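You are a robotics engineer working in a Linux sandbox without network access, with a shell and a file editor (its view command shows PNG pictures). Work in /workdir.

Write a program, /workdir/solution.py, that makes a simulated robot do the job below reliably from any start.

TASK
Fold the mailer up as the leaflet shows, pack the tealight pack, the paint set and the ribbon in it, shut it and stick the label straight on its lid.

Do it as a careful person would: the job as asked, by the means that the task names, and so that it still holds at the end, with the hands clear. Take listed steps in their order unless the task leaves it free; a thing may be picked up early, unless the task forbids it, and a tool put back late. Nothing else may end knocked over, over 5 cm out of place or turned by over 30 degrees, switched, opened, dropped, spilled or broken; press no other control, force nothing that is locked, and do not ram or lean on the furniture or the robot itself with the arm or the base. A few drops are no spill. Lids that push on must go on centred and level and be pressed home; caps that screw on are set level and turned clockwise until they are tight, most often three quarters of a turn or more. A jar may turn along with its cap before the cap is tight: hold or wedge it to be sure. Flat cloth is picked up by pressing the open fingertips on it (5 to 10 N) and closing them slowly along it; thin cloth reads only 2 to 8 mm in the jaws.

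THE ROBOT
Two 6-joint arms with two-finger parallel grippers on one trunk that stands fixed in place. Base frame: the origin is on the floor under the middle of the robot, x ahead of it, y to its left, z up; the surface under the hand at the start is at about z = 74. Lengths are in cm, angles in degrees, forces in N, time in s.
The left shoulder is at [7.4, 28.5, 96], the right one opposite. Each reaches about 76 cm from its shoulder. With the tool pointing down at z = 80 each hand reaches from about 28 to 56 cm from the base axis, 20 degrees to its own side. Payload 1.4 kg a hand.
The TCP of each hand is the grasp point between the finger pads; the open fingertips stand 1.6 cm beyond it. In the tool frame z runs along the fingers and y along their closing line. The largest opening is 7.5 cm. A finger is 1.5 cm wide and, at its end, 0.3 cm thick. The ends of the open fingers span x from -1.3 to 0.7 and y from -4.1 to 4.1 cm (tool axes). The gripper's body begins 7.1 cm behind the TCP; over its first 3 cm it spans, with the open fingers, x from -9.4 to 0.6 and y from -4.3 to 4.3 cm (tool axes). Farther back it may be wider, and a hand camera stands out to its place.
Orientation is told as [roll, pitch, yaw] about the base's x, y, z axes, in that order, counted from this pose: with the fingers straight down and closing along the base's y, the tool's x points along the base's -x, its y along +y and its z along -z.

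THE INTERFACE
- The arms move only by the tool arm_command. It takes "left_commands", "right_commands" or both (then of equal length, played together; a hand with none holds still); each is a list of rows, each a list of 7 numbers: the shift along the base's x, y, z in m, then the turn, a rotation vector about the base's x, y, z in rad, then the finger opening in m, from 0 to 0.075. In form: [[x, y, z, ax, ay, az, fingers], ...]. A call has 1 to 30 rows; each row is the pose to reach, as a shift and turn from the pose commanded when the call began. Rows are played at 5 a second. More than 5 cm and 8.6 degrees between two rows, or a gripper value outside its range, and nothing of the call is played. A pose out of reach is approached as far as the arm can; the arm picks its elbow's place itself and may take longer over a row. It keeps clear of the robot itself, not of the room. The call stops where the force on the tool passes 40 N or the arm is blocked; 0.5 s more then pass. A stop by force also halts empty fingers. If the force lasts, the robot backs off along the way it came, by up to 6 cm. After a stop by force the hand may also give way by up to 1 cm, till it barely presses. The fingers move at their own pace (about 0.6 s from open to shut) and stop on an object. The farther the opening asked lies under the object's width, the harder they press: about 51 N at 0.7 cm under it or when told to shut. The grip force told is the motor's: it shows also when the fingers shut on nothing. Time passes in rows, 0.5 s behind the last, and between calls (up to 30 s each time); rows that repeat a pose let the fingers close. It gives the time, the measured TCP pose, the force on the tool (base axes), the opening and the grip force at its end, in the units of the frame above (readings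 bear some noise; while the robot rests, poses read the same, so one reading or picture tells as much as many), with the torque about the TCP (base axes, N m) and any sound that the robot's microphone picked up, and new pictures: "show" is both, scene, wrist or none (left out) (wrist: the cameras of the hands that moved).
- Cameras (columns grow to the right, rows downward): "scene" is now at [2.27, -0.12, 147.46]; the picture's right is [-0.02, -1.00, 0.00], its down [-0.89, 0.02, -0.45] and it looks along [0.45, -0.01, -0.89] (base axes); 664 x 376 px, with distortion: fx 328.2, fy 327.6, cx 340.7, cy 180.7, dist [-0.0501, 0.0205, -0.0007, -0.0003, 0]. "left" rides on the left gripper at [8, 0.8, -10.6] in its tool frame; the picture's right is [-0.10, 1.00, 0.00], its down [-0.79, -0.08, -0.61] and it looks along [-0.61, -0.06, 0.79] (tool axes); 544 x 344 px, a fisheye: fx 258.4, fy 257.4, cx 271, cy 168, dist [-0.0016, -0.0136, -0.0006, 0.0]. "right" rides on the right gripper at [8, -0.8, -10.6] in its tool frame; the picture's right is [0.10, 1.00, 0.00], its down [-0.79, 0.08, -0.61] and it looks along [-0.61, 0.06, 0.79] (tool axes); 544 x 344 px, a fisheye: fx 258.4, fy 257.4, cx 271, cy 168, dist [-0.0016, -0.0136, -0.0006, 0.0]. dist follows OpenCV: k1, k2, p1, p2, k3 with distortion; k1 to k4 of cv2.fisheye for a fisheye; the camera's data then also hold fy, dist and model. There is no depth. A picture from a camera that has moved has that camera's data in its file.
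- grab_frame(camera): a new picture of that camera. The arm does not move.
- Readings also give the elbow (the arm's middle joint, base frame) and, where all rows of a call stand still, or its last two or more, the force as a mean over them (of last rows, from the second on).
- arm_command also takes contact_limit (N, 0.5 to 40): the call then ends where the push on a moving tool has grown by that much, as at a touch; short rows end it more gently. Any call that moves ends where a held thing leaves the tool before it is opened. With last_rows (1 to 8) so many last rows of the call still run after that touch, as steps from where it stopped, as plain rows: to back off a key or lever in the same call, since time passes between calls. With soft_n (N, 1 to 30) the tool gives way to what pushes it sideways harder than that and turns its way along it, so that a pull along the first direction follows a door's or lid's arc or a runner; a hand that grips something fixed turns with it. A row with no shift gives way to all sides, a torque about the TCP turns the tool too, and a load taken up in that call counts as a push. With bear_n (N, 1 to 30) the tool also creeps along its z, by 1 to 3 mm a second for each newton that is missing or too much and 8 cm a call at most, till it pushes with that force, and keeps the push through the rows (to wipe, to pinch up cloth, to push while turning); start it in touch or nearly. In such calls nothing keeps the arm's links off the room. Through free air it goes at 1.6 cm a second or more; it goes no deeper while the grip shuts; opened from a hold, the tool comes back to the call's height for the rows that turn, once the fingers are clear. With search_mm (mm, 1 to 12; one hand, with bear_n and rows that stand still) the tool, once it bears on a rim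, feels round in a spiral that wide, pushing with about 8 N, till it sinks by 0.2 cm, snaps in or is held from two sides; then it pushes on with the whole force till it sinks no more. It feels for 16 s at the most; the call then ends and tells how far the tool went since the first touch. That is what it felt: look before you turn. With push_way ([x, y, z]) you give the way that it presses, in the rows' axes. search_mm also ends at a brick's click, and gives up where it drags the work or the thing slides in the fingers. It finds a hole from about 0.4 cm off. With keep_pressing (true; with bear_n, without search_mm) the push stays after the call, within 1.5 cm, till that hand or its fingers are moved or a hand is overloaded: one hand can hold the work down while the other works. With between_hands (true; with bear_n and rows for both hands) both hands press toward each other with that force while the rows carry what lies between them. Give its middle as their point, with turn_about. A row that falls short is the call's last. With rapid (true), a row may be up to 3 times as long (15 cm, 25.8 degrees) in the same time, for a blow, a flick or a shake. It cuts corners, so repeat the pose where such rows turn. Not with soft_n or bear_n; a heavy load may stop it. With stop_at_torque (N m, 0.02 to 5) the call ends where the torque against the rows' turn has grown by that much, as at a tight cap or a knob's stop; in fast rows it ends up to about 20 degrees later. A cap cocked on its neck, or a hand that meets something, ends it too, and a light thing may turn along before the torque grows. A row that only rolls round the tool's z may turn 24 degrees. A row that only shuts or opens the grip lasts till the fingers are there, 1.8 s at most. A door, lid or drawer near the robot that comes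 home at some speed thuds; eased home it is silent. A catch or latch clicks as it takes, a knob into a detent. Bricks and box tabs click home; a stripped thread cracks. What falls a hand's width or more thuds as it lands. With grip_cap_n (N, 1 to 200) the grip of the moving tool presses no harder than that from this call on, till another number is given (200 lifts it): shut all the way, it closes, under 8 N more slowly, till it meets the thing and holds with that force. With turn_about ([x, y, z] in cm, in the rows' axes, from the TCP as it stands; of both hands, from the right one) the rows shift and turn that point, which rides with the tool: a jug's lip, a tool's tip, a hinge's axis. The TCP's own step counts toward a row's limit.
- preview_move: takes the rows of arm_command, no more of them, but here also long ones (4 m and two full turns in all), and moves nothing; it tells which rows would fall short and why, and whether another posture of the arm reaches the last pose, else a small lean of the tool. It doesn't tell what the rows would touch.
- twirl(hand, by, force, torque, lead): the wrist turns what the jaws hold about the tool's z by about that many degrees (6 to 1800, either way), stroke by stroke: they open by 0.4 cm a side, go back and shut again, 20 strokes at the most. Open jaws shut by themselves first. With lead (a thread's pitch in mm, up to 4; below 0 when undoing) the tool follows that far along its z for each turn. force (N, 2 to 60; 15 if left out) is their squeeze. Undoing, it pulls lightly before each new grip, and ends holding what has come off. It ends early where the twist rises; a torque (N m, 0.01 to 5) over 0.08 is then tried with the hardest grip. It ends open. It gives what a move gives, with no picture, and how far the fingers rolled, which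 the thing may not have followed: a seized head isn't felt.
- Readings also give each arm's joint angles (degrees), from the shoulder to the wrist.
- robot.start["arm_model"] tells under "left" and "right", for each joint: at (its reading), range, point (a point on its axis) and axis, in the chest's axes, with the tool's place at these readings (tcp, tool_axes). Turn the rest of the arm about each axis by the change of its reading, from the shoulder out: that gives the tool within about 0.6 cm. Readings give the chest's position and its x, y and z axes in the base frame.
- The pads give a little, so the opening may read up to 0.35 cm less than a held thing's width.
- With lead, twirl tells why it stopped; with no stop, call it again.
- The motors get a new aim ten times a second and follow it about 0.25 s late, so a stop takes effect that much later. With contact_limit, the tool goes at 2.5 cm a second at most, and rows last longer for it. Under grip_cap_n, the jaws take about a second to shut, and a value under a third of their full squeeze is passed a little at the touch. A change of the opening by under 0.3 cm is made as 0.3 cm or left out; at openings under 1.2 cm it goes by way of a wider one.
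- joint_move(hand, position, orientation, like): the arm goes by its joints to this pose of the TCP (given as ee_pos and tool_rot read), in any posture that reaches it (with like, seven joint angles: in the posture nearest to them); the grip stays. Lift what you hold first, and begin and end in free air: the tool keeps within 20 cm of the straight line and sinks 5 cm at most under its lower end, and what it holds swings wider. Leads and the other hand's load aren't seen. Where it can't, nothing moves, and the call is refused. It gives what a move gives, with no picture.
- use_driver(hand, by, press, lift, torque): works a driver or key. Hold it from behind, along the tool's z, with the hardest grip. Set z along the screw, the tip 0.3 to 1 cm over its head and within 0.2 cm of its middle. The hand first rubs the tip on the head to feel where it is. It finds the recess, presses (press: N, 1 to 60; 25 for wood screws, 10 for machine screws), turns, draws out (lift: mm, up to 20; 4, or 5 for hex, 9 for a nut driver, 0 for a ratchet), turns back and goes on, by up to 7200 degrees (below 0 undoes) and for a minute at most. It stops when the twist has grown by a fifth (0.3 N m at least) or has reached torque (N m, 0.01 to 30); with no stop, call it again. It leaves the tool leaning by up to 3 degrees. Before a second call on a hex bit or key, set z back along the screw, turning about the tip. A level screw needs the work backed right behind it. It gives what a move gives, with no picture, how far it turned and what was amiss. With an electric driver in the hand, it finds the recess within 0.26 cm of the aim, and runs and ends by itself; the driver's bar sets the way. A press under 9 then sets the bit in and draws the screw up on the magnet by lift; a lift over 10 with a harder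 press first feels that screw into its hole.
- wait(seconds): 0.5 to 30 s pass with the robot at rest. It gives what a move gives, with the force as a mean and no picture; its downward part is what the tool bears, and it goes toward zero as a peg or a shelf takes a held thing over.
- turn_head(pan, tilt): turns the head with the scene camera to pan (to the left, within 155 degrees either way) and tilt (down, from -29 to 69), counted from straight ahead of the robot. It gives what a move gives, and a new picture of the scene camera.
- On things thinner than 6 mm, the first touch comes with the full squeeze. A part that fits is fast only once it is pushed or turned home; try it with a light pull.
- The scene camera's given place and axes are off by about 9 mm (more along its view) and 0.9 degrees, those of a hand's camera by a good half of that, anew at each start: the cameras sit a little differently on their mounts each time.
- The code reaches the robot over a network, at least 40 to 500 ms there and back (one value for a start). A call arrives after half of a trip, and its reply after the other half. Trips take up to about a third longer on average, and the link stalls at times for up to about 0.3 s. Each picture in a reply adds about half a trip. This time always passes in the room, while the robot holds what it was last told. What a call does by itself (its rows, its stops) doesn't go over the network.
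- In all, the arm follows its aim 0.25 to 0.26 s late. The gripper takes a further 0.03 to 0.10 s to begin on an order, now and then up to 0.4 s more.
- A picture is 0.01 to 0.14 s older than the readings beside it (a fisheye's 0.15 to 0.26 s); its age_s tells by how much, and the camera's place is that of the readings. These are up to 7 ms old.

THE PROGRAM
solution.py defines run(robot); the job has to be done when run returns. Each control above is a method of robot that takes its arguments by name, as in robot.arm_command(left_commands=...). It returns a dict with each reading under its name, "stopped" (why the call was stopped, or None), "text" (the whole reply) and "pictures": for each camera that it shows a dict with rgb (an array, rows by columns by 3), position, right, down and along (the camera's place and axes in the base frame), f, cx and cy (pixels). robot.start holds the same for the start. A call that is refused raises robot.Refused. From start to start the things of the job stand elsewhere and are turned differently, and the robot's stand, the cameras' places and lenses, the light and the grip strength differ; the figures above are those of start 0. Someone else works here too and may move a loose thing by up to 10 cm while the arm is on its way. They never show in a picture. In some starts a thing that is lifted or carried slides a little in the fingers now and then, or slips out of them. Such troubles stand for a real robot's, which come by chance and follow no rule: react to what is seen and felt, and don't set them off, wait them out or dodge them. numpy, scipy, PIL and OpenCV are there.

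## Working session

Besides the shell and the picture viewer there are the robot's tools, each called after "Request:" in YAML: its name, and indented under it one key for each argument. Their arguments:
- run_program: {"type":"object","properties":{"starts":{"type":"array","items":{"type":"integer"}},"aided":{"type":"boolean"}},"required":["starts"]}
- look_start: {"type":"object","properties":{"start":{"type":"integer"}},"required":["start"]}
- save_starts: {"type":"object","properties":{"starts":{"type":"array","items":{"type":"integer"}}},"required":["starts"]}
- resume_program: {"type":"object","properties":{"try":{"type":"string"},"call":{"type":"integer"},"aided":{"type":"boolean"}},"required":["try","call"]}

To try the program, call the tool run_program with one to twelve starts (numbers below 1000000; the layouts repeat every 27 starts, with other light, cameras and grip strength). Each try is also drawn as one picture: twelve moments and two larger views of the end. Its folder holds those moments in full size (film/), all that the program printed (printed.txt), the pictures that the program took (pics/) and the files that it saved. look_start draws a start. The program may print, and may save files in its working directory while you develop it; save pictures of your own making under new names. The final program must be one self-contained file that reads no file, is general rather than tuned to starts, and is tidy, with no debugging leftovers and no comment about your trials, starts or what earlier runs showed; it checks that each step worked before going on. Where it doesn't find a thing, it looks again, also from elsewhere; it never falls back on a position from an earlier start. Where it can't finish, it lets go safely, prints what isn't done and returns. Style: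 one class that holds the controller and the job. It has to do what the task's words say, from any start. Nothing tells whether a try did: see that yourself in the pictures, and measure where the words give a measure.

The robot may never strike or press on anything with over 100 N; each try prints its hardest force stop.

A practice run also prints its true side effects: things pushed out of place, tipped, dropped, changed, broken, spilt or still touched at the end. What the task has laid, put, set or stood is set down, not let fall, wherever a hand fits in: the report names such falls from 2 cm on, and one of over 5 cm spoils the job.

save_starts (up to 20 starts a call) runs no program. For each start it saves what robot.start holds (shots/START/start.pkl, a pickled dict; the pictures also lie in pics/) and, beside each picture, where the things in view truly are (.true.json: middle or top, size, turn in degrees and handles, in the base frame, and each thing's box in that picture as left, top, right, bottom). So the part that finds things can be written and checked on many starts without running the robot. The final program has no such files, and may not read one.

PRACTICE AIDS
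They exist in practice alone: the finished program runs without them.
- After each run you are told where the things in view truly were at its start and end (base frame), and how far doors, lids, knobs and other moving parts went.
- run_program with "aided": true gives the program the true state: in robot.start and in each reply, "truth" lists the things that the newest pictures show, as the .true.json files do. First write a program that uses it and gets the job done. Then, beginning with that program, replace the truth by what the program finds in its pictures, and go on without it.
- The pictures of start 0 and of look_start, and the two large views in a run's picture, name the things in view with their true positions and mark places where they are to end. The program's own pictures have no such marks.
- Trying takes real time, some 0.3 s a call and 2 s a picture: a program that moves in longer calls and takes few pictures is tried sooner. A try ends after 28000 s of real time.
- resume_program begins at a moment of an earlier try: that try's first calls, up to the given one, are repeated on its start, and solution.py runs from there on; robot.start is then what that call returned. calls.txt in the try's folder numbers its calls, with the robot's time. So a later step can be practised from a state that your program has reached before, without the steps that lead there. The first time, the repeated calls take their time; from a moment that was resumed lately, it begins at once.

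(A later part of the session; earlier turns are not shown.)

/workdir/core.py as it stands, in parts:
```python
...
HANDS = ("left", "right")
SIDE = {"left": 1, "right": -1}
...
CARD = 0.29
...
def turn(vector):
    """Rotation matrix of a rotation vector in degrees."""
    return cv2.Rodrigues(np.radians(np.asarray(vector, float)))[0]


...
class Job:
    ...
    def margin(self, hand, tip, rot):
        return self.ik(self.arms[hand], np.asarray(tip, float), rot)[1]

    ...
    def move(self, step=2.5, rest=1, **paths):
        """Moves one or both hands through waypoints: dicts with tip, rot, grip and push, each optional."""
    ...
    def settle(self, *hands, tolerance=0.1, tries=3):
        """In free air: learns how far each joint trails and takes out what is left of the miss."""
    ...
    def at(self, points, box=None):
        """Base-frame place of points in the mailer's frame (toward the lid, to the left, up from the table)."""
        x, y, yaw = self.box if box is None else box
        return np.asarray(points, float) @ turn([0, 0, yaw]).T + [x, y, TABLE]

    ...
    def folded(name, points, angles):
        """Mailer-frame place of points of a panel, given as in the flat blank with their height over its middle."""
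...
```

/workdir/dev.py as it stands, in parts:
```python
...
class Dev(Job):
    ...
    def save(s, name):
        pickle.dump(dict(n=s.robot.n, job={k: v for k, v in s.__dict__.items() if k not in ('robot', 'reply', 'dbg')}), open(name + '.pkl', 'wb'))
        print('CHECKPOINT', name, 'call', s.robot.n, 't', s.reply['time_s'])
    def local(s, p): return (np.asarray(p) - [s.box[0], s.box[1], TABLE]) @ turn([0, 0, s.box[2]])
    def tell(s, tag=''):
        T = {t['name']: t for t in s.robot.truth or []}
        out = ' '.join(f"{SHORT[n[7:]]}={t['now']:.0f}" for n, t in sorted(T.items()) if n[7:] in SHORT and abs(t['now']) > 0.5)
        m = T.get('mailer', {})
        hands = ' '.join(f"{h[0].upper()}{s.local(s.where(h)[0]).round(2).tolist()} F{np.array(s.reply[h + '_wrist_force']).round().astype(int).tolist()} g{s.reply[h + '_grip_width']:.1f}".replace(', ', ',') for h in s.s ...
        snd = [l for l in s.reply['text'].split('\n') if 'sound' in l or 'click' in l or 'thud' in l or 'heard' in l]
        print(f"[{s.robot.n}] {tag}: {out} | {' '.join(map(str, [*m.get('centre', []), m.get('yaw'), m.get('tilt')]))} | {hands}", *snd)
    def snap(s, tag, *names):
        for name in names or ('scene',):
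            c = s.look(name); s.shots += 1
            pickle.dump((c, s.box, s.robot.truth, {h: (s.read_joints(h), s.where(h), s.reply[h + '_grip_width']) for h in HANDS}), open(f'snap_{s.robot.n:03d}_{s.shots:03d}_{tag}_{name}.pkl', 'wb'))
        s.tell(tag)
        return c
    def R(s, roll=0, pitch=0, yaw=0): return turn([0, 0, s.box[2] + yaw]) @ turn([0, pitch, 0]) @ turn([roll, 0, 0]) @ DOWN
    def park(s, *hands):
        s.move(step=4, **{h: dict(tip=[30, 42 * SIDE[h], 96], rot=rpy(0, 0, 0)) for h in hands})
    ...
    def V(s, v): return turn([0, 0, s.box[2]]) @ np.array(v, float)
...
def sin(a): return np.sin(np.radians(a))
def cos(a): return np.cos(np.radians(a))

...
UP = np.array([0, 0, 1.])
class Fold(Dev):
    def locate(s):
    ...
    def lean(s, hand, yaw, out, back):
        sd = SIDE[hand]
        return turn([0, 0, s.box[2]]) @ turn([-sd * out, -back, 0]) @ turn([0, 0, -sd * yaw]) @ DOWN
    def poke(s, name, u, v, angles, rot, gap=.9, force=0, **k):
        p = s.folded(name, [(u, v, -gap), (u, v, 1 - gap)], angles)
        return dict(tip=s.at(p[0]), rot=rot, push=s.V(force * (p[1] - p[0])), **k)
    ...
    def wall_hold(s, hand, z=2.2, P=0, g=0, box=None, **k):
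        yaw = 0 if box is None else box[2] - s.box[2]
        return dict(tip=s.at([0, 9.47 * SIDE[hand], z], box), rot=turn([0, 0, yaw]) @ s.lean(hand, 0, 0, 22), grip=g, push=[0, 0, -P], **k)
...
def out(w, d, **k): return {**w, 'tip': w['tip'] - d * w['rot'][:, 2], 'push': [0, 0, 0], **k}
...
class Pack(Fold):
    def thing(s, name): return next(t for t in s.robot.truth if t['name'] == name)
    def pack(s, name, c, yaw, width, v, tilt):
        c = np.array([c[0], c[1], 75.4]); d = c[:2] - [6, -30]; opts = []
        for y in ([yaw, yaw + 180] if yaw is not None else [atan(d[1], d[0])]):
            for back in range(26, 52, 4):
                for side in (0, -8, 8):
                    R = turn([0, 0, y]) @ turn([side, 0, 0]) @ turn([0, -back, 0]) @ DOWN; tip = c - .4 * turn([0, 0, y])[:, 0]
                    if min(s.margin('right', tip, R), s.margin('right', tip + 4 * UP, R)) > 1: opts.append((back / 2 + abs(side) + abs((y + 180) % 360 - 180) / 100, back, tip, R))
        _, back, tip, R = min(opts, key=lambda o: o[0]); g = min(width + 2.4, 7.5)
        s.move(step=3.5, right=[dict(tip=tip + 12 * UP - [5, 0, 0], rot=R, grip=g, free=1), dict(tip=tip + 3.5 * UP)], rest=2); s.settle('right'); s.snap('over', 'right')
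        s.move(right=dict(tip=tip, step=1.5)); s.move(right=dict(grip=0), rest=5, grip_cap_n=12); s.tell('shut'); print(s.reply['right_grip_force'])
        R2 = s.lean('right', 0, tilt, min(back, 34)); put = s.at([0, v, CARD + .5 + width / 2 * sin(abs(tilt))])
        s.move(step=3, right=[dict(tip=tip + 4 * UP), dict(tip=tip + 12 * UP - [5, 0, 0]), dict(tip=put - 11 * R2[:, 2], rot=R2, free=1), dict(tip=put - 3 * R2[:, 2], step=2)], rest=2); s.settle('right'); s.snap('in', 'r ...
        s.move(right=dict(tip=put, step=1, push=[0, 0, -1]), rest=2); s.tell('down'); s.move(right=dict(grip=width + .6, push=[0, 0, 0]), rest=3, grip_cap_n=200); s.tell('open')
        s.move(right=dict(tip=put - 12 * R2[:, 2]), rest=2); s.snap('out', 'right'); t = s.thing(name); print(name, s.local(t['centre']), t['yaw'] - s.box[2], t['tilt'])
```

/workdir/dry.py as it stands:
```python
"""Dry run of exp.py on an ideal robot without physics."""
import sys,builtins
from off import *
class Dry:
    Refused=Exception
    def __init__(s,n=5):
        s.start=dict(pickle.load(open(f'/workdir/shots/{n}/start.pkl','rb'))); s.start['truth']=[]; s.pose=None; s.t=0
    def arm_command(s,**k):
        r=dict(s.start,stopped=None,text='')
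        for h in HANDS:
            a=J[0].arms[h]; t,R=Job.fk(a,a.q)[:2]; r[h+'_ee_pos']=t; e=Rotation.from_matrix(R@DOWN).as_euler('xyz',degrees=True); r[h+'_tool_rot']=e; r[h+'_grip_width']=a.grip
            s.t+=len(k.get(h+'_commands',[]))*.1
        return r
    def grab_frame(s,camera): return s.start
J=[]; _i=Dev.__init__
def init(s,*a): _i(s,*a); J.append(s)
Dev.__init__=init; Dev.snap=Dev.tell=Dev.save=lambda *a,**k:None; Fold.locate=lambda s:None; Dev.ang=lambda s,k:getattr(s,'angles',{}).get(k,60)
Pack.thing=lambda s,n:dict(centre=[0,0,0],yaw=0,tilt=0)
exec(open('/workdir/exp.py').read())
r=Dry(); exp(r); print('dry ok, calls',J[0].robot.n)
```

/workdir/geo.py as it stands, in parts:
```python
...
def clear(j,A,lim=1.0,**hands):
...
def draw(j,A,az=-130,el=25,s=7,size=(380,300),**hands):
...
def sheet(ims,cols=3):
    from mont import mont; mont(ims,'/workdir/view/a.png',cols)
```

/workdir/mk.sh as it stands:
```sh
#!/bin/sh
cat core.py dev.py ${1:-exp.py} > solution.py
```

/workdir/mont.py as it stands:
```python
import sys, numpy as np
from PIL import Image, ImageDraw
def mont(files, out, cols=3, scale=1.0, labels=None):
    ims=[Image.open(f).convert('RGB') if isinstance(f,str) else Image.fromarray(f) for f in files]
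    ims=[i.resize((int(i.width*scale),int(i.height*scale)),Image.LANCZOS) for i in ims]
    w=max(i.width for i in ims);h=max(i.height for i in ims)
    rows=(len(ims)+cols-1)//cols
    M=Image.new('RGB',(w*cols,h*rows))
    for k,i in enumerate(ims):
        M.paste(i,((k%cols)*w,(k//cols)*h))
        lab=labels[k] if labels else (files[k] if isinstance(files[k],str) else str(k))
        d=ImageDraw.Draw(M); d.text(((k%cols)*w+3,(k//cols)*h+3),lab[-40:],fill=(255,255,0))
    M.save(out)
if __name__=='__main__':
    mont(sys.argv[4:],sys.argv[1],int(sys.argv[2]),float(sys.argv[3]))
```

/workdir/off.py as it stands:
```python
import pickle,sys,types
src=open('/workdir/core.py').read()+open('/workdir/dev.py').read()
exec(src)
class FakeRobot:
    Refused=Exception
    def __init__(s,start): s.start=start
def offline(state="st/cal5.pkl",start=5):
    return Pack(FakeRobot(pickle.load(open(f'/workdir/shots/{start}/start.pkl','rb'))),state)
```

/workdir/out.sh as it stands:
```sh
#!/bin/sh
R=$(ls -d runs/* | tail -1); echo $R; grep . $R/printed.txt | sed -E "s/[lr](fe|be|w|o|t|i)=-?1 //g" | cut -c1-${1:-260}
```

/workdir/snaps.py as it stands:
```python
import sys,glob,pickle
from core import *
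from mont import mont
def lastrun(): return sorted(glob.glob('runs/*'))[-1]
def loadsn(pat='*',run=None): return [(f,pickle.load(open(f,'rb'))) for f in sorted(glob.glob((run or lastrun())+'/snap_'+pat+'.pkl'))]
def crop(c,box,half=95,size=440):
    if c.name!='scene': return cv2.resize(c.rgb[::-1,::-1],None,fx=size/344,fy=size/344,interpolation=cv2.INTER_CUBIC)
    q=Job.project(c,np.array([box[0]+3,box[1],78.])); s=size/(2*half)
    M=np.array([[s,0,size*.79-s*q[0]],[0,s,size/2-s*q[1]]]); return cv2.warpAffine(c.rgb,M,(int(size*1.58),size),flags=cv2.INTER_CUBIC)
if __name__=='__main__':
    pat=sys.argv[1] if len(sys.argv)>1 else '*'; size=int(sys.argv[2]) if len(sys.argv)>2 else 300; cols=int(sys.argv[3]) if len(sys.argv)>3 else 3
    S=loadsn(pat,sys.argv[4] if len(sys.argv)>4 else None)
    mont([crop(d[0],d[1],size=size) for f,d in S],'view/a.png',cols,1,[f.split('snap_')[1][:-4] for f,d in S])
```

Request:
resume_program:
  try: "040_start5"
  call: 240
  aided: true

```text
start 5: the program ran to its end; ended at 585 s after 50 calls; force stops 0; side effects: ribbon was let fall 4 cm into its place; picture: runs/041_start5/film.png
truly, at the start (base frame, cm): mailer middle [42.6, -3.6, 74.1], turned -86.0 degrees; tealight pack middle [42.2, -40.5, 75.9], turned -73.0 degrees; mailer inside top [43.0, -3.6, 74.3], turned -86.0 degrees; paint set middle [50.9, -38.3, 75.9], turned -80.0 degrees; ribbon middle [59.6, -36.1, 75.8], turned -76.0 degrees; label middle [54.5, 31.0, 81.5], turned -90.0 degrees; mailer left front ear middle [33.0, 7.7, 74.1], turned to -0.0 degrees (shut 90.0, open 0.0); mailer front wall middle [33.8, -4.3, 74.1], turned to -0.0 degrees (shut 90.0, open 0.0); mailer left outer wall middle [41.6, 9.4, 74.1], turned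 to -0.0 degrees (shut 90.0, open 0.0); mailer left wall top middle [41.3, 12.8, 74.1], turned to 0.0 degrees (shut 90.0, open 0.0); mailer left inner wall middle [41.0, 16.3, 74.1], turned to 0.0 degrees (shut 90.0, open 0.0); mailer left back ear middle [50.3, 9.0, 74.1], turned to 0.0 degrees (shut 90.0, open 0.0); mailer right front ear middle [34.9, -16.2, 74.1], turned to -0.0 degrees (shut 90.0, open 0.0); mailer back wall middle [51.4, -2.9, 74.1], turned to -0.0 degrees (shut 90.0, open 0.0); mailer right outer wall middle [43.6, -16.6, 74.1], turned to -0.0 degrees (shut 90.0, open 0.0); mailer right wall top middle [43.8, -20.0, 74.1], turned to 0.0 degrees (shut 90.0, open 0.0)
truly, at the end (base frame, cm): mailer middle [46.5, -4.7, 74.1], turned -78.0 degrees; tealight pack middle [44.1, -0.2, 75.3], turned 12.0 degrees; mailer inside top [46.9, -4.7, 74.3], turned -78.0 degrees; paint set middle [46.9, -10.7, 75.3], turned 4.0 degrees; ribbon middle [45.4, -5.0, 75.2], turned -73.0 degrees; label middle [54.5, 31.0, 81.5], turned -90.0 degrees; project board middle [50.9, -38.3, 74.4], turned -76.0 degrees; label feeder middle [59.5, 31.0, 77.7], turned -90.0 degrees; mailer right wall top middle [48.6, -14.0, 80.5], turned to 80.9 degrees (shut 90.0, open 0.0); mailer right outer wall middle [48.7, -14.4, 77.3], turned to 89.6 degrees (shut 90.0, open 0.0); mailer right inner wall middle [48.5, -13.7, 77.5], turned to 98.4 degrees (shut 90.0, open 0.0); mailer right lid wing middle [55.5, -14.0, 85.9], turned to 8.7 degrees (shut 90.0, open 0.0); mailer left lid wing middle [51.1, 7.5, 85.8], turned to 0.2 degrees (shut 90.0, open 0.0); mailer front wall middle [41.0, -6.0, 77.3], turned to 89.2 degrees (shut 90.0, open 0.0); mailer left wall top middle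 [44.5, 4.6, 80.5], turned to 87.1 degrees (shut 90.0, open 0.0); mailer left outer wall middle [44.4, 4.9, 77.3], turned to 89.6 degrees (shut 90.0, open 0.0)
truly, parts that move: mailer left front ear turns from 90 (shut) to 0 (open) degrees: -0 at the start, -0 to 89.9 on the way, 89.5 at the end; mailer front wall turns from 90 (shut) to 0 (open) degrees: -0 at the start, -0 to 91.2 on the way, 89.2 at the end; mailer left outer wall turns from 90 (shut) to 0 (open) degrees: -0 at the start, -0 to 90.3 on the way, 89.6 at the end; mailer left wall top turns from 90 (shut) to 0 (open) degrees: 0 at the start, 0 to 88.8 on the way, 87.1 at the end; mailer left inner wall turns from 90 (shut) to 0 (open) degrees: 0 at the start, 0 to 102.9 on the way, 92.2 at the end; mailer left back ear turns from 90 (shut) to 0 (open) degrees: 0 at the start, 0 to 89.9 on the way, 89.5 at the end; mailer right front ear turns from 90 (shut) to 0 (open) degrees: -0 at the start, -0 to 89.6 on the way, 89.5 at the end; mailer back wall turns from 90 (shut) to 0 (open) degrees: -0 at the start, -0 to 89.7 on the way, 89.4 at the end
```

```bash
cd /workdir && ./out.sh 400 | sed -E 's/[lr](fe|be|o|t|i)=-?[0-9]+ //g'; python3 snaps.py '*' 220 4
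```

```text
runs/041_start5
[246] over: B=89 F=89 L=-11 rw=8 T=-1 | 40.4 -5.9 74.1 -91.0 0 | R[2.06,-34.24,4.84] F[-2,0,0] g6.6
[248] shut: B=89 F=89 L=-11 rw=8 | 40.4 -5.9 74.1 -91.0 0 | R[2.36,-34.43,1.55] F[-1,-1,2] g4.1
13.0
[253] in: B=89 F=89 L=-11 | 40.5 -5.5 74.1 -89.0 0 | R[-1.24,4.98,3.94] F[0,0,1] g4.1
[254] down: B=89 F=89 L=-11 | 40.5 -5.5 74.1 -89.0 0 | R[-0.48,5.32,1.14] F[-2,-1,0] g4.1
[255] open: B=89 F=89 L=-11 | 40.5 -5.5 74.1 -89.0 0 | R[-0.09,5.63,1.34] F[-1,-1,0] g4.8
[257] out: B=89 F=89 L=-11 T=-1 | 40.5 -5.5 74.1 -89.0 0 | R[-4.96,3.22,12.14] F[3,0,0] g4.8
tealight pack [-0.06  5.26  1.3 ] 3.5729386976834805 0
[262] over: B=89 F=89 L=-12 rw=6 T=-1 | 40.9 -6.0 74.1 -87.0 0 | R[10.81,-31.91,5.0] F[2,1,0] g5.7
[264] shut: B=89 F=89 L=-12 rw=6 T=-1 | 40.9 -6.0 74.1 -87.0 0 | R[10.86,-31.99,1.61] F[-1,1,2] g3.1
9.6
[269] in: B=89 F=90 L=-12 rw=6 | 40.4 -6.1 74.1 -89.0 0 | R[-1.37,-5.41,3.83] F[0,0,0] g3.1
[270] down: B=89 F=90 L=-12 rw=6 | 40.9 -6.1 74.1 -87.0 0 | R[-0.02,-5.83,1.29] F[-1,1,2] g3.1
[271] open: B=89 F=90 L=-12 rw=6 | 40.9 -6.1 74.1 -87.0 0 | R[0.06,-6.0,1.24] F[-1,0,0] g3.9
[273] out: B=89 F=90 L=-12 rw=6 | 40.9 -6.1 74.1 -87.0 0 | R[-5.29,-3.32,11.79] F[0,0,0] g3.9
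paint set [ 0.35 -5.93  1.3 ] -4.4270613023165195 0
[277] over: B=89 F=90 L=-14 rw=6 T=-1 | 42.1 -7.7 74.1 -82.0 0 | R[19.09,-30.04,4.93] F[2,0,0] g7.5
[279] shut: B=89 F=90 L=-14 rw=6 T=-1 | 42.1 -7.7 74.1 -82.0 0 | R[18.96,-30.18,1.69] F[-1,0,4] g5.1
14.5
[284] in: B=90 F=91 L=-13 | 44.0 -5.0 74.1 -74.0 0 | R[-0.68,0.28,6.42] F[-8,0,22] g5.1
[285] down: B=90 F=91 L=-13 | 48.7 -4.1 74.1 -75.0 0 | R[3.79,1.41,6.48] F[-8,-1,24] g5.1
[286] open: B=90 F=91 L=-13 | 48.7 -4.1 74.1 -75.0 0 | R[3.84,1.74,6.52] F[-8,0,23] g5.8
[288] out: B=89 F=89 L=-14 | 46.5 -4.7 74.1 -78.0 0 | R[-5.12,-0.14,11.95] F[0,0,-1] g5.8
ribbon [4.99 0.91 1.2 ] -72.42706130231652 180
[290] packed: F=89 rw=9 | 46.5 -4.7 74.1 -78.0 0 | R[-10.16,-36.74,21.83] F[-1,0,0] g5.8
CHECKPOINT packed call 290 t 584.1
```

View /workdir/view/a.png

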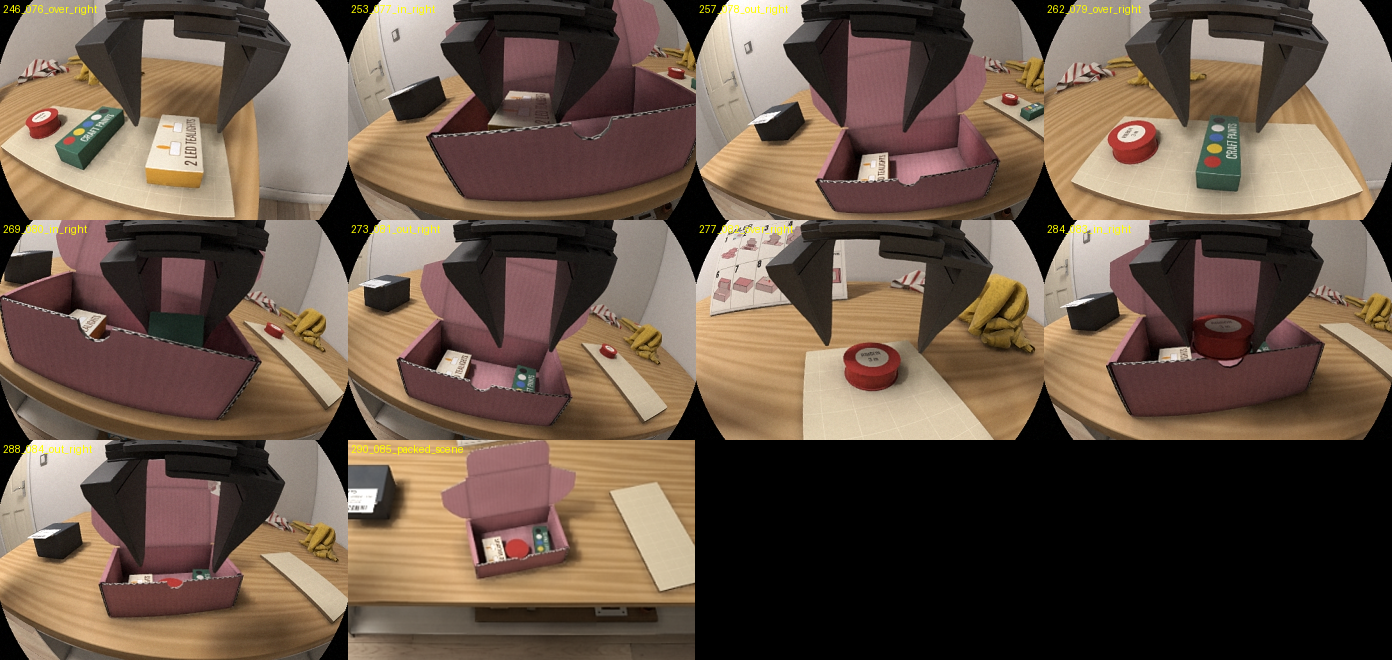

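```bash
cd /workdir && python3 - <<'E'
s=open('dev.py').read()
a=s.index("        s.move(step=3.5, right=[dict(tip=tip + 12 * UP - [5, 0, 0]")
s=s[:a]+'''        R2 = s.lean('right', 0, tilt, min(back, 34)); put = s.at([0, v, CARD + .4 + width / 2 * sin(abs(tilt))])
        gate = dict(tip=s.at([-5, -24, 11]), rot=s.lean('right', 0, 0, 26)); high = dict(tip=tip + 9 * UP - 3 * np.r_[d, 0] / np.linalg.norm(d), rot=R)
        s.move(step=3.5, right=[gate, dict(high, grip=g, free=1), dict(tip=tip + 3.5 * UP)], rest=2); s.settle('right'); s.snap('over', 'right')
        s.move(right=dict(tip=tip, step=1.5)); s.move(right=dict(grip=0), rest=5, grip_cap_n=12); s.tell('shut')
        s.move(step=3, right=[dict(tip=tip + 4 * UP), high, dict(gate, free=1), dict(tip=s.at([-2, v * .6, 9.5]), rot=R2), dict(tip=s.at([0, v * .7, 8]))], rest=2); s.settle('right'); s.snap('in', 'right')
        s.move(right=[dict(tip=put + 2 * UP - s.V([0, .08 * v, 0]), step=1.5), dict(tip=put, step=1, push=[0, 0, -1])], rest=2); s.tell('down'); s.move(right=dict(grip=width + .6, push=[0, 0, 0]), rest=3, grip_cap_n=200); s.tell('open')
        s.move(right=[dict(tip=put - 3 * R2[:, 2]), dict(tip=s.at([-3, v * .6, 11]))], rest=2); s.snap('out', 'right'); t = s.thing(name); print(name, s.local(t['centre']), t['yaw'] - s.box[2], t['tilt'])
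        s.move(step=3.5, right=gate)
    def sideways(s, hand, out, back):
        return turn(s.V([0, -back, 0])) @ s.lean(hand, 90, out, 0)
    def top_hold(s, hand, L, g=0, push=(0, 0, 0)):
        return dict(tip=s.at(s.folded('L', [21.6, SIDE[hand] * 3, 0], {'B': 90, 'L': L})), rot=s.sideways(hand, 35, L), grip=g, push=s.V(push))
    def wing(s, hand, L, w, g, f=1, r=3.6, at=17.3):
        sd = SIDE[hand]; p = hand[0] + 'w'; R = s.sideways(hand, 60, L)
        k = s.poke(p, at, sd * (8.62 + r), {'B': 90, 'L': L, p: w}, R, gap=np.interp(w, [0, 90, 150, 180], [.9, .6, .4, .15]), force=f * (.57 + .033 * w), grip=g)
        k['tip'] = k['tip'] + s.V([cos(L), 0, sin(L)]) * g / 2
        return k
    def tuck(s, hand, L, T, back, g=None, f=1, r=4, gap=.3, press=0):
        A = {'B': 90, 'L': L, 'T': T}; c = np.array([cos(back), 0, sin(back)]); n = np.array([cos(L), 0, sin(L)])
        k = s.poke('T', 22.95 + r, 0, A, s.sideways(hand, 35, back), gap=gap, force=f * (.86 + .05 * T))
        if g is None: g = (.2 + (s.folded('L', [15, 0, 0], A) - s.local(k['tip'])) @ n) / (c @ n)
        return {**k, 'tip': k['tip'] + s.V(c) * g / 2, 'grip': g}
    def lid_press(s, hand, L, back, g, f, d=7):
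        k = s.poke('L', 11.93 + d, 0, {'B': 90, 'L': L}, s.sideways(hand, 35, back), gap=.2, force=f, grip=g)
        return {**k, 'tip': k['tip'] - s.V([cos(back), 0, sin(back)]) * g / 2}
WING = ((-20, 2), (15, 3), (45, 5), (75, 6.5), (100, 6), (125, 4.4))
'''
open('dev.py','w').write(s)
E
cat > t2.py <<'E'
from geo import *
j=offline('st/box2.pkl'); j.box=np.array([40.4,-5.9,0])
A0=dict(F=90,B=90,**{p+k:90 for p in 'lr' for k in ('fe','be','o','t','i')}); ims=[]
def C(tag,A,pic=0,**h):
    print(tag,clear(j,{**A0,**A},**h))
    if pic: ims.append(draw(j,{**A0,**A},az=-160,s=6,**h))
for w,g in WING+((180,.6),): C(f'lw{w}',dict(L=5,lw=w),w==100,left=j.wing('left',5,w,g),right=j.top_hold('right',5,.3))
for w,g in WING+((180,.6),): C(f'rw{w}',dict(L=5,lw=180,rw=w),w==125,left=j.wing('left',5,180,.6,r=2.6),right=j.wing('right',5,w,g))
for T,g in ((-20,0),(20,2),(60,6),(90,6.5),(105,6),(118,None)):
    k=j.tuck('right',30,T,0,g); C(f'T{T} g{k["grip"]:.1f}',dict(L=30,lw=180,rw=98,T=T),T in(20,118),left=j.wing('left',30,180,.6,r=2.6),right=k)
for L in (50,60,68): C(f'L{L}',dict(L=L,lw=95,rw=95,T=118),L==68,right=j.tuck('right',L,118,L-30))
for L in (70,90): C(f'P{L}',dict(L=L,lw=95,rw=95,T=100 if L<80 else 90),L==90,right=j.lid_press('right',L,5,7.5,5))
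sheet(ims)
E
python3 t2.py
```

```text
lw-20 Lm8 lw:f-=-0.1 | Rm10 L:f+=0.0 L:f-=0.0 T:body=0.8 T:f+=0.0 T:f-=0.0 | hands=14.5
lw15 Lm8 lw:f-=0.1 | Rm10 L:f+=0.0 L:f-=0.0 T:body=0.8 T:f+=0.0 T:f-=0.0 | hands=15.1
lw45 Lm8 lw:f-=0.3 | Rm10 L:f+=0.0 L:f-=0.0 T:body=0.8 T:f+=0.0 T:f-=0.0 | hands=14.5
lw75 Lm8 lw:f-=0.2 | Rm10 L:f+=0.0 L:f-=0.0 T:body=0.8 T:f+=0.0 T:f-=0.0 | hands=13.1
lw100 Lm8 lw:f-=0.2 | Rm10 L:f+=0.0 L:f-=0.0 T:body=0.8 T:f+=0.0 T:f-=0.0 | hands=11.6
lw125 Lm9 lw:f-=0.1 | Rm10 L:f+=0.0 L:f-=0.0 T:body=0.8 T:f+=0.0 T:f-=0.0 | hands=10.1
lw180 Lm9 L:f+=0.3 L:f-=0.0 T:f+=0.3 T:f-=0.0 lw:f+=0.3 lw:f-=0.0 | Rm10 L:f+=0.0 L:f-=0.0 T:body=0.8 T:f+=0.0 T:f-=0.0 | hands=8.2
rw-20 Lm9 L:f+=0.3 L:f-=0.0 T:f+=0.3 T:f-=0.0 lw:f+=0.3 lw:f-=0.0 | Rm6 rw:f+=-0.1 | hands=17.3
rw15 Lm9 L:f+=0.3 L:f-=0.0 T:f+=0.3 T:f-=0.0 lw:f+=0.3 lw:f-=0.0 | Rm6 rw:f+=0.1 | hands=17.8
rw45 Lm9 L:f+=0.3 L:f-=0.0 T:f+=0.3 T:f-=0.0 lw:f+=0.3 lw:f-=0.0 | Rm6 rw:f+=0.3 | hands=17.4
rw75 Lm9 L:f+=0.3 L:f-=0.0 T:f+=0.3 T:f-=0.0 lw:f+=0.3 lw:f-=0.0 | Rm6 rw:f+=0.2 | hands=16.0
rw100 Lm9 L:f+=0.3 L:f-=0.0 T:f+=0.3 T:f-=0.0 lw:f+=0.3 lw:f-=0.0 | Rm6 rw:f+=0.2 | hands=14.3
rw125 Lm9 L:f+=0.3 L:f-=0.0 T:f+=0.3 T:f-=0.0 lw:f+=0.3 lw:f-=0.0 | Rm7 rw:f+=0.1 | hands=12.5
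rw180 Lm9 L:f+=0.3 L:f-=0.0 T:f+=0.3 T:f-=0.0 lw:f+=0.3 lw:f-=0.0 | Rm7 L:f+=0.0 L:f-=0.3 T:f+=0.0 T:f-=0.3 rw:f+=0.0 rw:f-=0.3 | hands=10.5
T-20 g0.0 Lm11 L:f+=0.3 L:f-=0.0 T:f+=-0.1 T:f-=0.0 lw:f+=0.3 lw:f-=0.0 | Rm8 T:f+=-0.1 T:f-=0.2 | hands=7.3
T20 g2.0 Lm11 L:f+=0.3 L:f-=0.0 T:f+=0.3 T:f-=-0.1 lw:f+=0.3 lw:f-=0.0 | Rm9 T:f+=-0.1 | hands=7.2
T60 g6.0 Lm11 L:f+=0.3 L:f-=0.0 T:f+=0.4 T:f-=-0.1 lw:f+=0.3 lw:f-=0.0 | Rm11 T:f+=-0.1 | hands=6.7
T90 g6.5 Lm11 L:f+=0.3 L:f-=0.0 T:f+=0.4 T:f-=-0.1 lw:f+=0.3 lw:f-=0.0 | Rm11 T:f+=-0.1 | hands=6.0
T105 g6.0 Lm11 L:f+=0.3 L:f-=0.0 T:f+=0.4 T:f-=-0.1 lw:f+=0.3 lw:f-=0.0 | Rm12 L:f-=0.9 T:f+=-0.1 | hands=5.7
T118 g4.5 Lm11 L:f+=0.3 L:f-=0.0 T:f+=0.4 T:f-=-0.1 lw:f+=0.3 lw:f-=0.0 | Rm12 L:f-=-0.1 T:f+=-0.0 | hands=5.6
L50 Rm11 L:f-=-0.1 T:f+=-0.0
L60 Rm9 L:f-=-0.1 T:f+=-0.0
L68 Rm7 F:f+=0.5 L:f-=-0.1 T:f+=-0.0
P70 Rm13 L:f-=-0.1
P90 Rm12 L:f-=-0.1
```

```bash
cd /workdir && sed -i "s/R = s.sideways(hand, 60, L)/R = s.sideways(hand, 68 if hand == 'right' else 50, L)/" dev.py && cat > t2.py <<'E'
from geo import *
j=offline('st/box2.pkl'); j.box=np.array([40.4,-9,0])
A0=dict(F=90,B=90,**{p+k:90 for p in 'lr' for k in ('fe','be','o','t','i')}); ims=[]
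def C(tag,A,pic=0,**h):
    print(tag,clear(j,{**A0,**A},lim=.6,**h))
    if pic: ims.append(draw(j,{**A0,**A},az=-160,s=6,**h))
for w,g in WING[::2]+((180,.6),): C(f'rw{w}',dict(L=5,rw=w),w==100,right=j.wing('right',5,w,g),left=j.top_hold('left',5,.3))
H=lambda L: j.wing('right',L,180,.6,r=2.3)
for w,g in WING[::2]+((180,.6),): C(f'lw{w}',dict(L=5,rw=180,lw=w),w==125,right=H(5),left=j.wing('left',5,w,g))
for T,g in ((-20,0),(20,2),(60,6),(90,6.5),(105,6),(118,None)):
    k=j.tuck('left',30,T,0,g); C(f'T{T} g{k["grip"]:.1f}',dict(L=30,rw=180,lw=98,T=T),T in(20,118),right=H(30),left=k)
for L in (50,60,68): C(f'L{L}',dict(L=L,lw=95,rw=95,T=118),L==68,left=j.tuck('left',L,118,L-30))
for L in (70,90): C(f'P{L}',dict(L=L,lw=95,rw=95,T=100 if L<80 else 90),L==90,left=j.lid_press('left',L,5,7.5,5))
E
python3 t2.py
```

```text
rw-20 Rm2 rw:f+=-0.1 | Lm6 L:f+=0.0 L:f-=0.0 T:f+=0.0 T:f-=0.0 | hands=14.8
rw45 Rm1 rw:f+=0.3 | Lm6 L:f+=0.0 L:f-=0.0 T:f+=0.0 T:f-=0.0 | hands=14.8
rw100 Rm4 rw:f+=0.2 | Lm6 L:f+=0.0 L:f-=0.0 T:f+=0.0 T:f-=0.0 | hands=11.9
rw180 Rm4 L:f+=0.0 L:f-=0.3 T:f+=0.0 T:f-=0.3 rw:f+=0.0 rw:f-=0.3 | Lm6 L:f+=0.0 L:f-=0.0 T:f+=0.0 T:f-=0.0 | hands=8.5
lw-20 Rm4 L:f+=0.0 L:f-=0.3 T:f+=0.5 T:f-=0.6 rw:f+=0.0 rw:f-=0.3 | Lm11 lw:f-=-0.1 | hands=17.5
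lw45 Rm4 L:f+=0.0 L:f-=0.3 T:f+=0.5 T:f-=0.6 rw:f+=0.0 rw:f-=0.3 | Lm11 lw:f-=0.1 | hands=17.7
lw100 Rm4 L:f+=0.0 L:f-=0.3 T:f+=0.5 T:f-=0.6 rw:f+=0.0 rw:f-=0.3 | Lm11 lw:f-=0.1 | hands=14.5
lw180 Rm4 L:f+=0.0 L:f-=0.3 T:f+=0.5 T:f-=0.6 rw:f+=0.0 rw:f-=0.3 | Lm12 L:f+=0.3 L:f-=0.0 T:body=-0.0 T:f+=0.3 T:f-=0.0 lw:f+=0.3 lw:f-=0.0 | hands=10.8
T-20 g0.0 Rm4 L:f+=0.0 L:f-=0.3 T:f+=0.5 T:f-=0.5 rw:f+=0.0 rw:f-=0.3 | Lm5 T:f+=0.1 T:f-=-0.1 | hands=9.0
T20 g2.0 Rm4 L:f+=0.0 L:f-=0.3 T:f+=0.5 T:f-=0.6 rw:f+=0.0 rw:f-=0.3 | Lm6 T:f-=-0.1 | hands=8.8
T60 g6.0 Rm4 L:f+=0.0 L:f-=0.3 T:f+=0.4 rw:f+=0.0 rw:f-=0.3 | Lm7 T:f-=-0.1 | hands=7.2
T90 g6.5 Rm4 L:f+=0.0 L:f-=0.3 T:f+=0.4 rw:f+=0.0 rw:f-=0.3 | Lm7 T:f-=-0.1 | hands=6.3
T105 g6.0 Rm4 L:f+=0.0 L:f-=0.3 T:f+=0.2 rw:f+=0.0 rw:f-=0.3 | Lm7 T:f-=-0.1 | hands=6.0
T118 g4.5 Rm4 L:f+=0.0 L:f-=0.3 T:f+=0.1 T:f-=0.6 rw:f+=0.0 rw:f-=0.3 | Lm8 L:f+=-0.1 T:f-=-0.0 | hands=5.9
L50 Lm15 L:f+=-0.1 T:f-=-0.0
L60 Lm15 L:f+=-0.1 T:f-=-0.0
L68 Lm14 F:f-=0.5 L:f+=-0.1 T:f-=-0.0
P70 Lm13 L:f+=-0.1
P90 Lm14 L:f+=-0.1
```

```bash
cd /workdir && sed -i "s/68 if hand == 'right' else 50/66 if hand == 'right' else 58/" dev.py && cat > exp.py <<'E'
def exp(robot):
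    j = Pack(robot, '/workdir/st/box2.pkl'); j.locate(); j.show = ['right']
    j.move(right=j.wall_hold('right', g=3), rest=2); j.move(**{h: j.wall_hold(h, 11, g=3) for h in HANDS}); j.park('left')
    j.pack('tealight pack', (42.2, -40.5), -73, 4.2, 5.5, 13)
    j.pack('paint set', (50.9, -38.3), -80, 3.2, -6.0, -13)
    j.pack('ribbon', (59.6, -36.1), None, 5.2, -.5, 0)
    j.snap('packed', 'scene'); j.locate(); j.save('packed'); j.show = HANDS
    w = j.top_hold('left', -8, 7); r = j.wing('right', 5, -20, 2, 0)
    j.move(left=[out(w, 14, free=1), w], right=[out(r, 10, free=1), out(r, 7)]); j.move(left=[j.top_hold('left', 5, 5), j.top_hold('left', 5, push=(0, 0, -5))], rest=3, grip_cap_n=200); j.snap('top')
    j.move(right=r); j.tell('behind')
    for w, g in WING[1:]: j.move(right=j.wing('right', 5, w, g)); j.tell('w%d' % w)
    j.move(right=j.wing('right', 5, 180, 0, f=0, r=2.4), rest=3); j.snap('squeezed', 'scene', 'right'); j.save('wing1')
E
python3 dry.py && ./mk.sh
```

```text
tealight pack [-40.49   5.5  -74.  ] 0.5729386976834832 0
paint set [-40.49   5.5  -74.  ] 0.5729386976834832 0
ribbon [-40.49   5.5  -74.  ] 0.5729386976834832 0Traceback (most recent call last):
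  File "/workdir/dry.py", line 20, in <module>
    r=Dry(); exp(r); print('dry ok, calls',J[0].robot.n)
             ~~~^^^
  File "<string>", line 9, in exp
  File "<string>", line 205, in move
  File "<string>", line 190, in leg
  File "<string>", line 187, in straight
off.Failed: the left hand can't reach [ 49.   5. 101.] -3.2 [ 22.  57.  13. 100.  53. -69.]
```

```bash
cd /workdir && sed -i "s/left=\[out(w, 14, free=1), w\]/left=[dict(w, tip=w['tip'] + j.V([0, 14, 1]), free=1), w]/" exp.py && python3 dry.py && ./mk.sh
```

```text
tealight pack [-40.49   5.5  -74.  ] 0.5729386976834832 0
paint set [-40.49   5.5  -74.  ] 0.5729386976834832 0
ribbon [-40.49   5.5  -74.  ] 0.5729386976834832 0Traceback (most recent call last):
  File "/workdir/dry.py", line 20, in <module>
    r=Dry(); exp(r); print('dry ok, calls',J[0].robot.n)
             ~~~^^^
  File "<string>", line 9, in exp
  File "<string>", line 205, in move
  File "<string>", line 190, in leg
  File "<string>", line 187, in straight
off.Failed: the right hand can't reach [ 48. -27.  90.] -1.6 [ -17.   50.   67.   93.   25. -124.]
```

```bash
cd /workdir && python3 - <<'E'
s=open('dev.py').read()
s=s.replace("R = s.sideways(hand, 66 if hand == 'right' else 58, L)","R = turn([0, 0, sd * np.interp(w, [45, 150], [15, 0])]) @ s.sideways(hand, 66 if hand == 'right' else 58, L)")
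s=s.replace("k['tip'] = k['tip'] + s.V([cos(L), 0, sin(L)]) * g / 2","k['tip'] = k['tip'] + sd * R[:, 1] * g / 2")
open('dev.py','w').write(s)
E
sed -i "s/right=\[out(r, 10, free=1), out(r, 7)\]/right=[dict(r, tip=r['tip'] + j.V([0, -6, 0]), free=1)]/" exp.py
cat > t2.py <<'E'
from geo import *
j=offline('st/box2.pkl')
for b in ((38,0,0),(41,0,0),(38,-6,0),(41,-6,0),(38,-10,0),(41,-10,0),(41,-10,-8)):
    j.box=np.array(b,float); m=lambda h,k,d=0:round(j.margin(h,k['tip']+j.V([0,d,0]),k['rot']),1)
    print(b,m('right',j.wing('right',5,-20,2),-6),[m('right',j.wing('right',5,w,g)) for w,g in WING+((180,0),)],m('right',j.wing('right',30,180,0,r=2.4)),m('right',j.wing('right',30,180,6,r=2.4),-6),'|',m('left',j.top_hold('left',-8,7),14),m('left',j.top_hold('left',-8,7)),m('left',j.wing('left',5,-20,2),6),m('left',j.tuck('left',30,-20,0,0)))
print(j.wing('left',5,100,6)['tip']-j.wing('left',5,100,0)['tip'],j.wing('right',5,100,6)['tip']-j.wing('right',5,100,0)['tip'])
E
python3 t2.py; python3 dry.py && ./mk.sh
```

```text
(38, 0, 0) 5.7 [np.float64(7.1), np.float64(6.9), np.float64(7.0), np.float64(6.7), np.float64(6.5), np.float64(6.4), np.float64(6.2)] 7.6 5.5 | 4.7 5.4 8.0 10.5
(41, 0, 0) 5.8 [np.float64(7.0), np.float64(6.9), np.float64(7.0), np.float64(6.6), np.float64(6.4), np.float64(6.2), np.float64(6.0)] 7.4 5.5 | 3.4 2.8 8.0 8.6
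(38, -6, 0) 5.0 [np.float64(5.7), np.float64(5.6), np.float64(5.6), np.float64(5.4), np.float64(5.3), np.float64(5.2), np.float64(5.2)] 5.6 4.0 | 6.0 3.2 9.3 8.0
(41, -6, 0) 5.1 [np.float64(5.8), np.float64(5.6), np.float64(5.7), np.float64(5.4), np.float64(5.3), np.float64(5.2), np.float64(5.2)] 5.5 4.4 | 4.5 0.7 9.2 5.9
(38, -10, 0) 4.9 [np.float64(5.2), np.float64(5.1), np.float64(5.1), np.float64(5.0), np.float64(5.0), np.float64(4.9), np.float64(4.9)] 4.6 -1.0 | 6.5 1.4 10.3 5.8
(41, -10, 0) 5.0 [np.float64(5.2), np.float64(5.1), np.float64(5.1), np.float64(5.0), np.float64(5.0), np.float64(4.9), np.float64(4.9)] 4.6 -0.2 | 3.8 -1.0 10.1 3.8
(41, -10, -8) 5.1 [np.float64(5.9), np.float64(5.7), np.float64(5.8), np.float64(5.5), np.float64(5.5), np.float64(5.4), np.float64(5.3)] 5.9 4.4 | -1.6 -3.4 8.8 2.6
[ 2.99 -0.04  0.26] [ 2.88 -0.78  0.26]
tealight pack [-40.49   5.5  -74.  ] 0.5729386976834832 0
paint set [-40.49   5.5  -74.  ] 0.5729386976834832 0
ribbon [-40.49   5.5  -74.  ] 0.5729386976834832 0
dry ok, calls 276
```

Request:
resume_program:
  try: "040_start5"
  call: 240
  aided: true

```text
start 5: the program ran to its end; ended at 615 s after 65 calls; force stops 0; side effects: parcel lid is still touched; parcel flap is still touched; parcel right dust is still touched; picture: runs/042_start5/film.png
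truly, at the start (base frame, cm): mailer middle [42.6, -3.6, 74.1], turned -86.0 degrees; tealight pack middle [42.2, -40.5, 75.9], turned -73.0 degrees; mailer inside top [43.0, -3.6, 74.3], turned -86.0 degrees; paint set middle [50.9, -38.3, 75.9], turned -80.0 degrees; ribbon middle [59.6, -36.1, 75.8], turned -76.0 degrees; label middle [54.5, 31.0, 81.5], turned -90.0 degrees; mailer left front ear middle [33.0, 7.7, 74.1], turned to -0.0 degrees (shut 90.0, open 0.0); mailer front wall middle [33.8, -4.3, 74.1], turned to -0.0 degrees (shut 90.0, open 0.0); mailer left outer wall middle [41.6, 9.4, 74.1], turned to -0.0 degrees (shut 90.0, open 0.0); mailer left wall top middle [41.3, 12.8, 74.1], turned to 0.0 degrees (shut 90.0, open 0.0); mailer left inner wall middle [41.0, 16.3, 74.1], turned to 0.0 degrees (shut 90.0, open 0.0); mailer left back ear middle [50.3, 9.0, 74.1], turned to 0.0 degrees (shut 90.0, open 0.0); mailer right front ear middle [34.9, -16.2, 74.1], turned to -0.0 degrees (shut 90.0, open 0.0); mailer back wall middle [51.4, -2.9, 74.1], turned to -0.0 degrees (shut 90.0, open 0.0); mailer right outer wall middle [43.6, -16.6, 74.1], turned to -0.0 degrees (shut 90.0, open 0.0); mailer right wall top middle [43.8, -20.0, 74.1], turned to 0.0 degrees (shut 90.0, open 0.0)
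truly, at the end (base frame, cm): mailer middle [40.6, -5.5, 74.2], turned -92.0 degrees; tealight pack middle [41.1, -0.5, 75.3], turned 0.0 degrees; mailer inside top [41.0, -5.5, 74.3], turned -92.0 degrees; paint set middle [40.4, -11.6, 75.3], turned -5.0 degrees; ribbon middle [40.7, -6.4, 75.2], turned -71.0 degrees; label middle [54.5, 31.0, 81.5], turned -90.0 degrees; mailer right lid wing middle [45.2, -12.0, 85.9], turned to 172.0 degrees (shut 90.0, open 0.0); mailer tuck flap middle [45.1, -5.6, 94.2], turned to 0.1 degrees (shut 90.0, open 0.0); mailer lid middle [45.7, -5.6, 85.9], turned to 3.1 degrees (shut 90.0, open 0.0); mailer right wall top middle [40.3, -15.0, 80.5], turned to 80.8 degrees (shut 90.0, open 0.0); mailer left lid wing middle [46.0, 5.4, 86.0], turned to 0.2 degrees (shut 90.0, open 0.0); mailer right inner wall middle [40.3, -14.6, 77.5], turned to 98.4 degrees (shut 90.0, open 0.0); mailer right outer wall middle [40.3, -15.3, 77.3], turned to 89.6 degrees (shut 90.0, open 0.0); mailer back wall middle [46.2, -5.7, 77.3], turned to 91.1 degrees (shut 90.0, open 0.0); mailer left wall top middle [40.9, 4.0, 80.5], turned to 87.2 degrees (shut 90.0, open 0.0); mailer left inner wall middle [40.9, 3.6, 77.4], turned to 92.2 degrees (shut 90.0, open 0.0)
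truly, parts that move: mailer left front ear turns from 90 (shut) to 0 (open) degrees: -0 at the start, -0 to 89.5 on the way, 89.5 at the end; mailer front wall turns from 90 (shut) to 0 (open) degrees: -0 at the start, -0 to 89.3 on the way, 89.3 at the end; mailer left outer wall turns from 90 (shut) to 0 (open) degrees: -0 at the start, -0 to 89.6 on the way, 89.6 at the end; mailer left wall top turns from 90 (shut) to 0 (open) degrees: 0 at the start, 0 to 87.2 on the way, 87.2 at the end; mailer left inner wall turns from 90 (shut) to 0 (open) degrees: 0 at the start, 0 to 92.2 on the way, 92.2 at the end; mailer left back ear turns from 90 (shut) to 0 (open) degrees: 0 at the start, 0 to 0 on the way, 0 at the end; mailer right front ear turns from 90 (shut) to 0 (open) degrees: -0 at the start, -0 to 89.6 on the way, 89.5 at the end; mailer back wall turns from 90 (shut) to 0 (open) degrees: -0 at the start, -0 to 91.2 on the way, 91.1 at the end
```

```bash
cd /workdir && ./out.sh 400 | sed -E 's/[lr](fe|be|o|t|i)=-?[0-9]+ //g; s/B=(89|90) //; s/F=(89|90) //' | grep -v -E 'over|shut|open'; python3 snaps.py '*' 200 4
```

```text
runs/042_start5
[253] in: L=-11 | 40.4 -5.9 74.1 -91.0 0 | R[0.06,3.81,8.02] F[-1,-2,0] g4.1
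[254] down: L=-11 | 40.4 -5.9 74.1 -91.0 0 | R[-0.27,5.14,0.88] F[-1,0,1] g4.1
[257] out: L=-11 T=-1 | 40.5 -5.9 74.1 -91.0 0 | R[-2.7,3.41,11.1] F[0,0,0] g4.8
tealight pack [0.55 4.97 1.3 ] 1.5729386976834803 0
[270] in: L=-11 rw=8 T=-1 | 40.5 -5.9 74.1 -91.0 0 | R[0.04,-4.15,8.06] F[0,0,0] g3.1
[271] down: L=-11 rw=8 | 40.5 -5.9 74.1 -91.0 0 | R[-0.29,-5.98,0.92] F[0,0,0] g3.1
[274] out: L=-11 rw=8 T=-1 | 40.5 -5.9 74.1 -91.0 0 | R[-2.81,-3.67,11.03] F[0,0,-2] g3.8
paint set [ 0.16 -6.03  1.3 ] -4.4270613023165195 0
[287] in: L=-11 | 40.5 -5.9 74.1 -91.0 0 | R[0.03,-0.41,7.83] F[-1,0,1] g5.1
[288] down: | 40.5 -5.9 74.1 -91.0 0 | R[-0.36,-0.68,0.55] F[0,0,0] g5.1
[291] out: L=-11 T=-1 | 40.5 -6.0 74.1 -91.0 0 | R[-3.1,-0.31,11.03] F[0,0,0] g5.8
ribbon [ 0.31 -1.03  1.2 ] -69.42706130231652 0
[293] packed: L=-11 rw=8 T=-1 | 40.5 -6.0 74.1 -91.0 0 | R[-4.8,-24.02,11.27] F[1,0,0] g5.8
CHECKPOINT packed call 293 t 595.3
[296] top: B=91 L=2 rw=8 | 40.5 -5.8 74.1 -90.0 0 | L[4.6,3.31,15.63] F[2,-1,5] g0.2 R[7.95,-17.91,11.84] F[-1,0,0] g2.0
[297] behind: B=91 L=2 rw=8 | 40.5 -5.8 74.1 -90.0 0 | L[4.59,3.32,15.63] F[1,-1,6] g0.2 R[8.11,-11.79,12.3] F[1,0,-1] g2.0
[298] w15: B=91 L=2 rw=19 | 40.5 -5.8 74.1 -90.0 0 | L[4.58,3.31,15.63] F[2,-1,6] g0.2 R[6.31,-12.48,12.01] F[2,0,0] g3.0
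[299] w45: B=91 L=2 rw=32 | 40.4 -5.7 74.1 -91.0 0 | L[4.38,3.29,15.59] F[0,1,6] g0.2 R[5.6,-12.2,11.99] F[2,-2,1] g5.0
[300] w75: B=91 L=2 rw=63 | 40.3 -5.7 74.1 -92.0 0 | L[4.34,3.31,15.61] F[1,-1,5] g0.2 R[4.98,-10.69,11.9] F[-1,-2,1] g6.5
[301] w100: B=91 L=2 rw=92 | 40.3 -5.7 74.1 -92.0 0 | L[4.34,3.31,15.61] F[2,0,5] g0.2 R[4.79,-8.81,11.92] F[-1,-2,0] g6.0
[302] w125: B=91 L=2 rw=123 | 40.3 -5.6 74.1 -91.0 0 | L[4.43,3.4,15.62] F[0,0,5] g0.2 R[4.68,-7.04,11.94] F[-2,-2,0] g4.4
[305] squeezed: B=91 L=3 rw=172 | 40.6 -5.5 74.2 -92.0 0 | L[4.54,3.48,15.63] F[1,2,4] g0.2 R[4.79,-6.84,11.63] F[-2,-3,2] g0.4
CHECKPOINT wing1 call 305 t 613.9
```

```bash
cd /workdir && cp runs/042_start5/*ed.pkl runs/042_start5/wing1.pkl st/ 2>/dev/null; cp exp.py exp_pack.py; cat > exp.py <<'E'
def exp(robot):
    j = Pack(robot, '/workdir/st/wing1.pkl'); j.show = HANDS
    H = lambda L, P=4, **k: {**j.wing('right', L, 180, 0, f=0, r=2.4), 'push': [0, 0, -P], **k}
    side = lambda w, d, **k: dict(w, tip=w['tip'] + j.V([0, d, 0]), **k)
    w = j.top_hold('left', 5, 6); l = j.wing('left', 5, -20, 2, 0)
    j.move(right=H(5), left=w, rest=2); j.move(left=[side(w, 14), side(l, 6), l]); j.tell('behind')
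    for w, g in WING[1:]: j.move(left=j.wing('left', 5, w, g)); j.tell('w%d' % w)
    j.move(left=j.wing('left', 5, 180, 0, f=0, r=2.4), rest=3); j.tell('squeezed')
    j.move(left=[j.wing('left', 5, 125, 4.4, 0), j.wing('left', 5, 100, 6, 0), j.wing('left', 5, 60, 6.5, 0), side(j.wing('left', 5, 60, 6.5, 0), 3)]); j.snap('released')
    t = j.tuck('left', 30, -20, 0, 0, 0)
    j.move(right=H(30), left=side(t, 16)); j.move(left=t); j.snap('behind T')
    for T, g in ((20, 2), (60, 6), (90, 6.5), (105, 6), (118, None)): j.move(left=j.tuck('left', 30, T, 0, g, f=1 if g else 0), rest=2); j.tell('T%d' % T)
    j.snap('V', 'scene', 'left'); j.save('vee')
    j.move(right=[j.wing('right', 30, 125, 4.4, 0), j.wing('right', 30, 100, 6, 0), j.wing('right', 30, 60, 6.5, 0), side(j.wing('right', 30, 60, 6.5, 0), -3)]); j.snap('released', 'right')
    for L in (45, 55, 62, 68): j.move(left=j.tuck('left', L, 118, L - 30, f=0), rest=2); j.tell('L%d' % L)
    j.snap('in', 'scene', 'right'); j.save('tucked')
    for L, b, g, f in ((70, 20, 6, 2), (75, 5, 7.5, 4), (85, 5, 7.5, 6), (90, 5, 7.5, 10)): j.move(left=j.lid_press('left', L, b, g, f), rest=2); j.tell('P%d' % L)
    w = j.lid_press('left', 90, 5, 7.5, 0); j.move(left=[w, out(w, 8)], rest=5); j.snap('off', 'scene', 'right'); j.save('shut')
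E
python3 dry.py && ./mk.sh
```

```text
dry ok, calls 331
```

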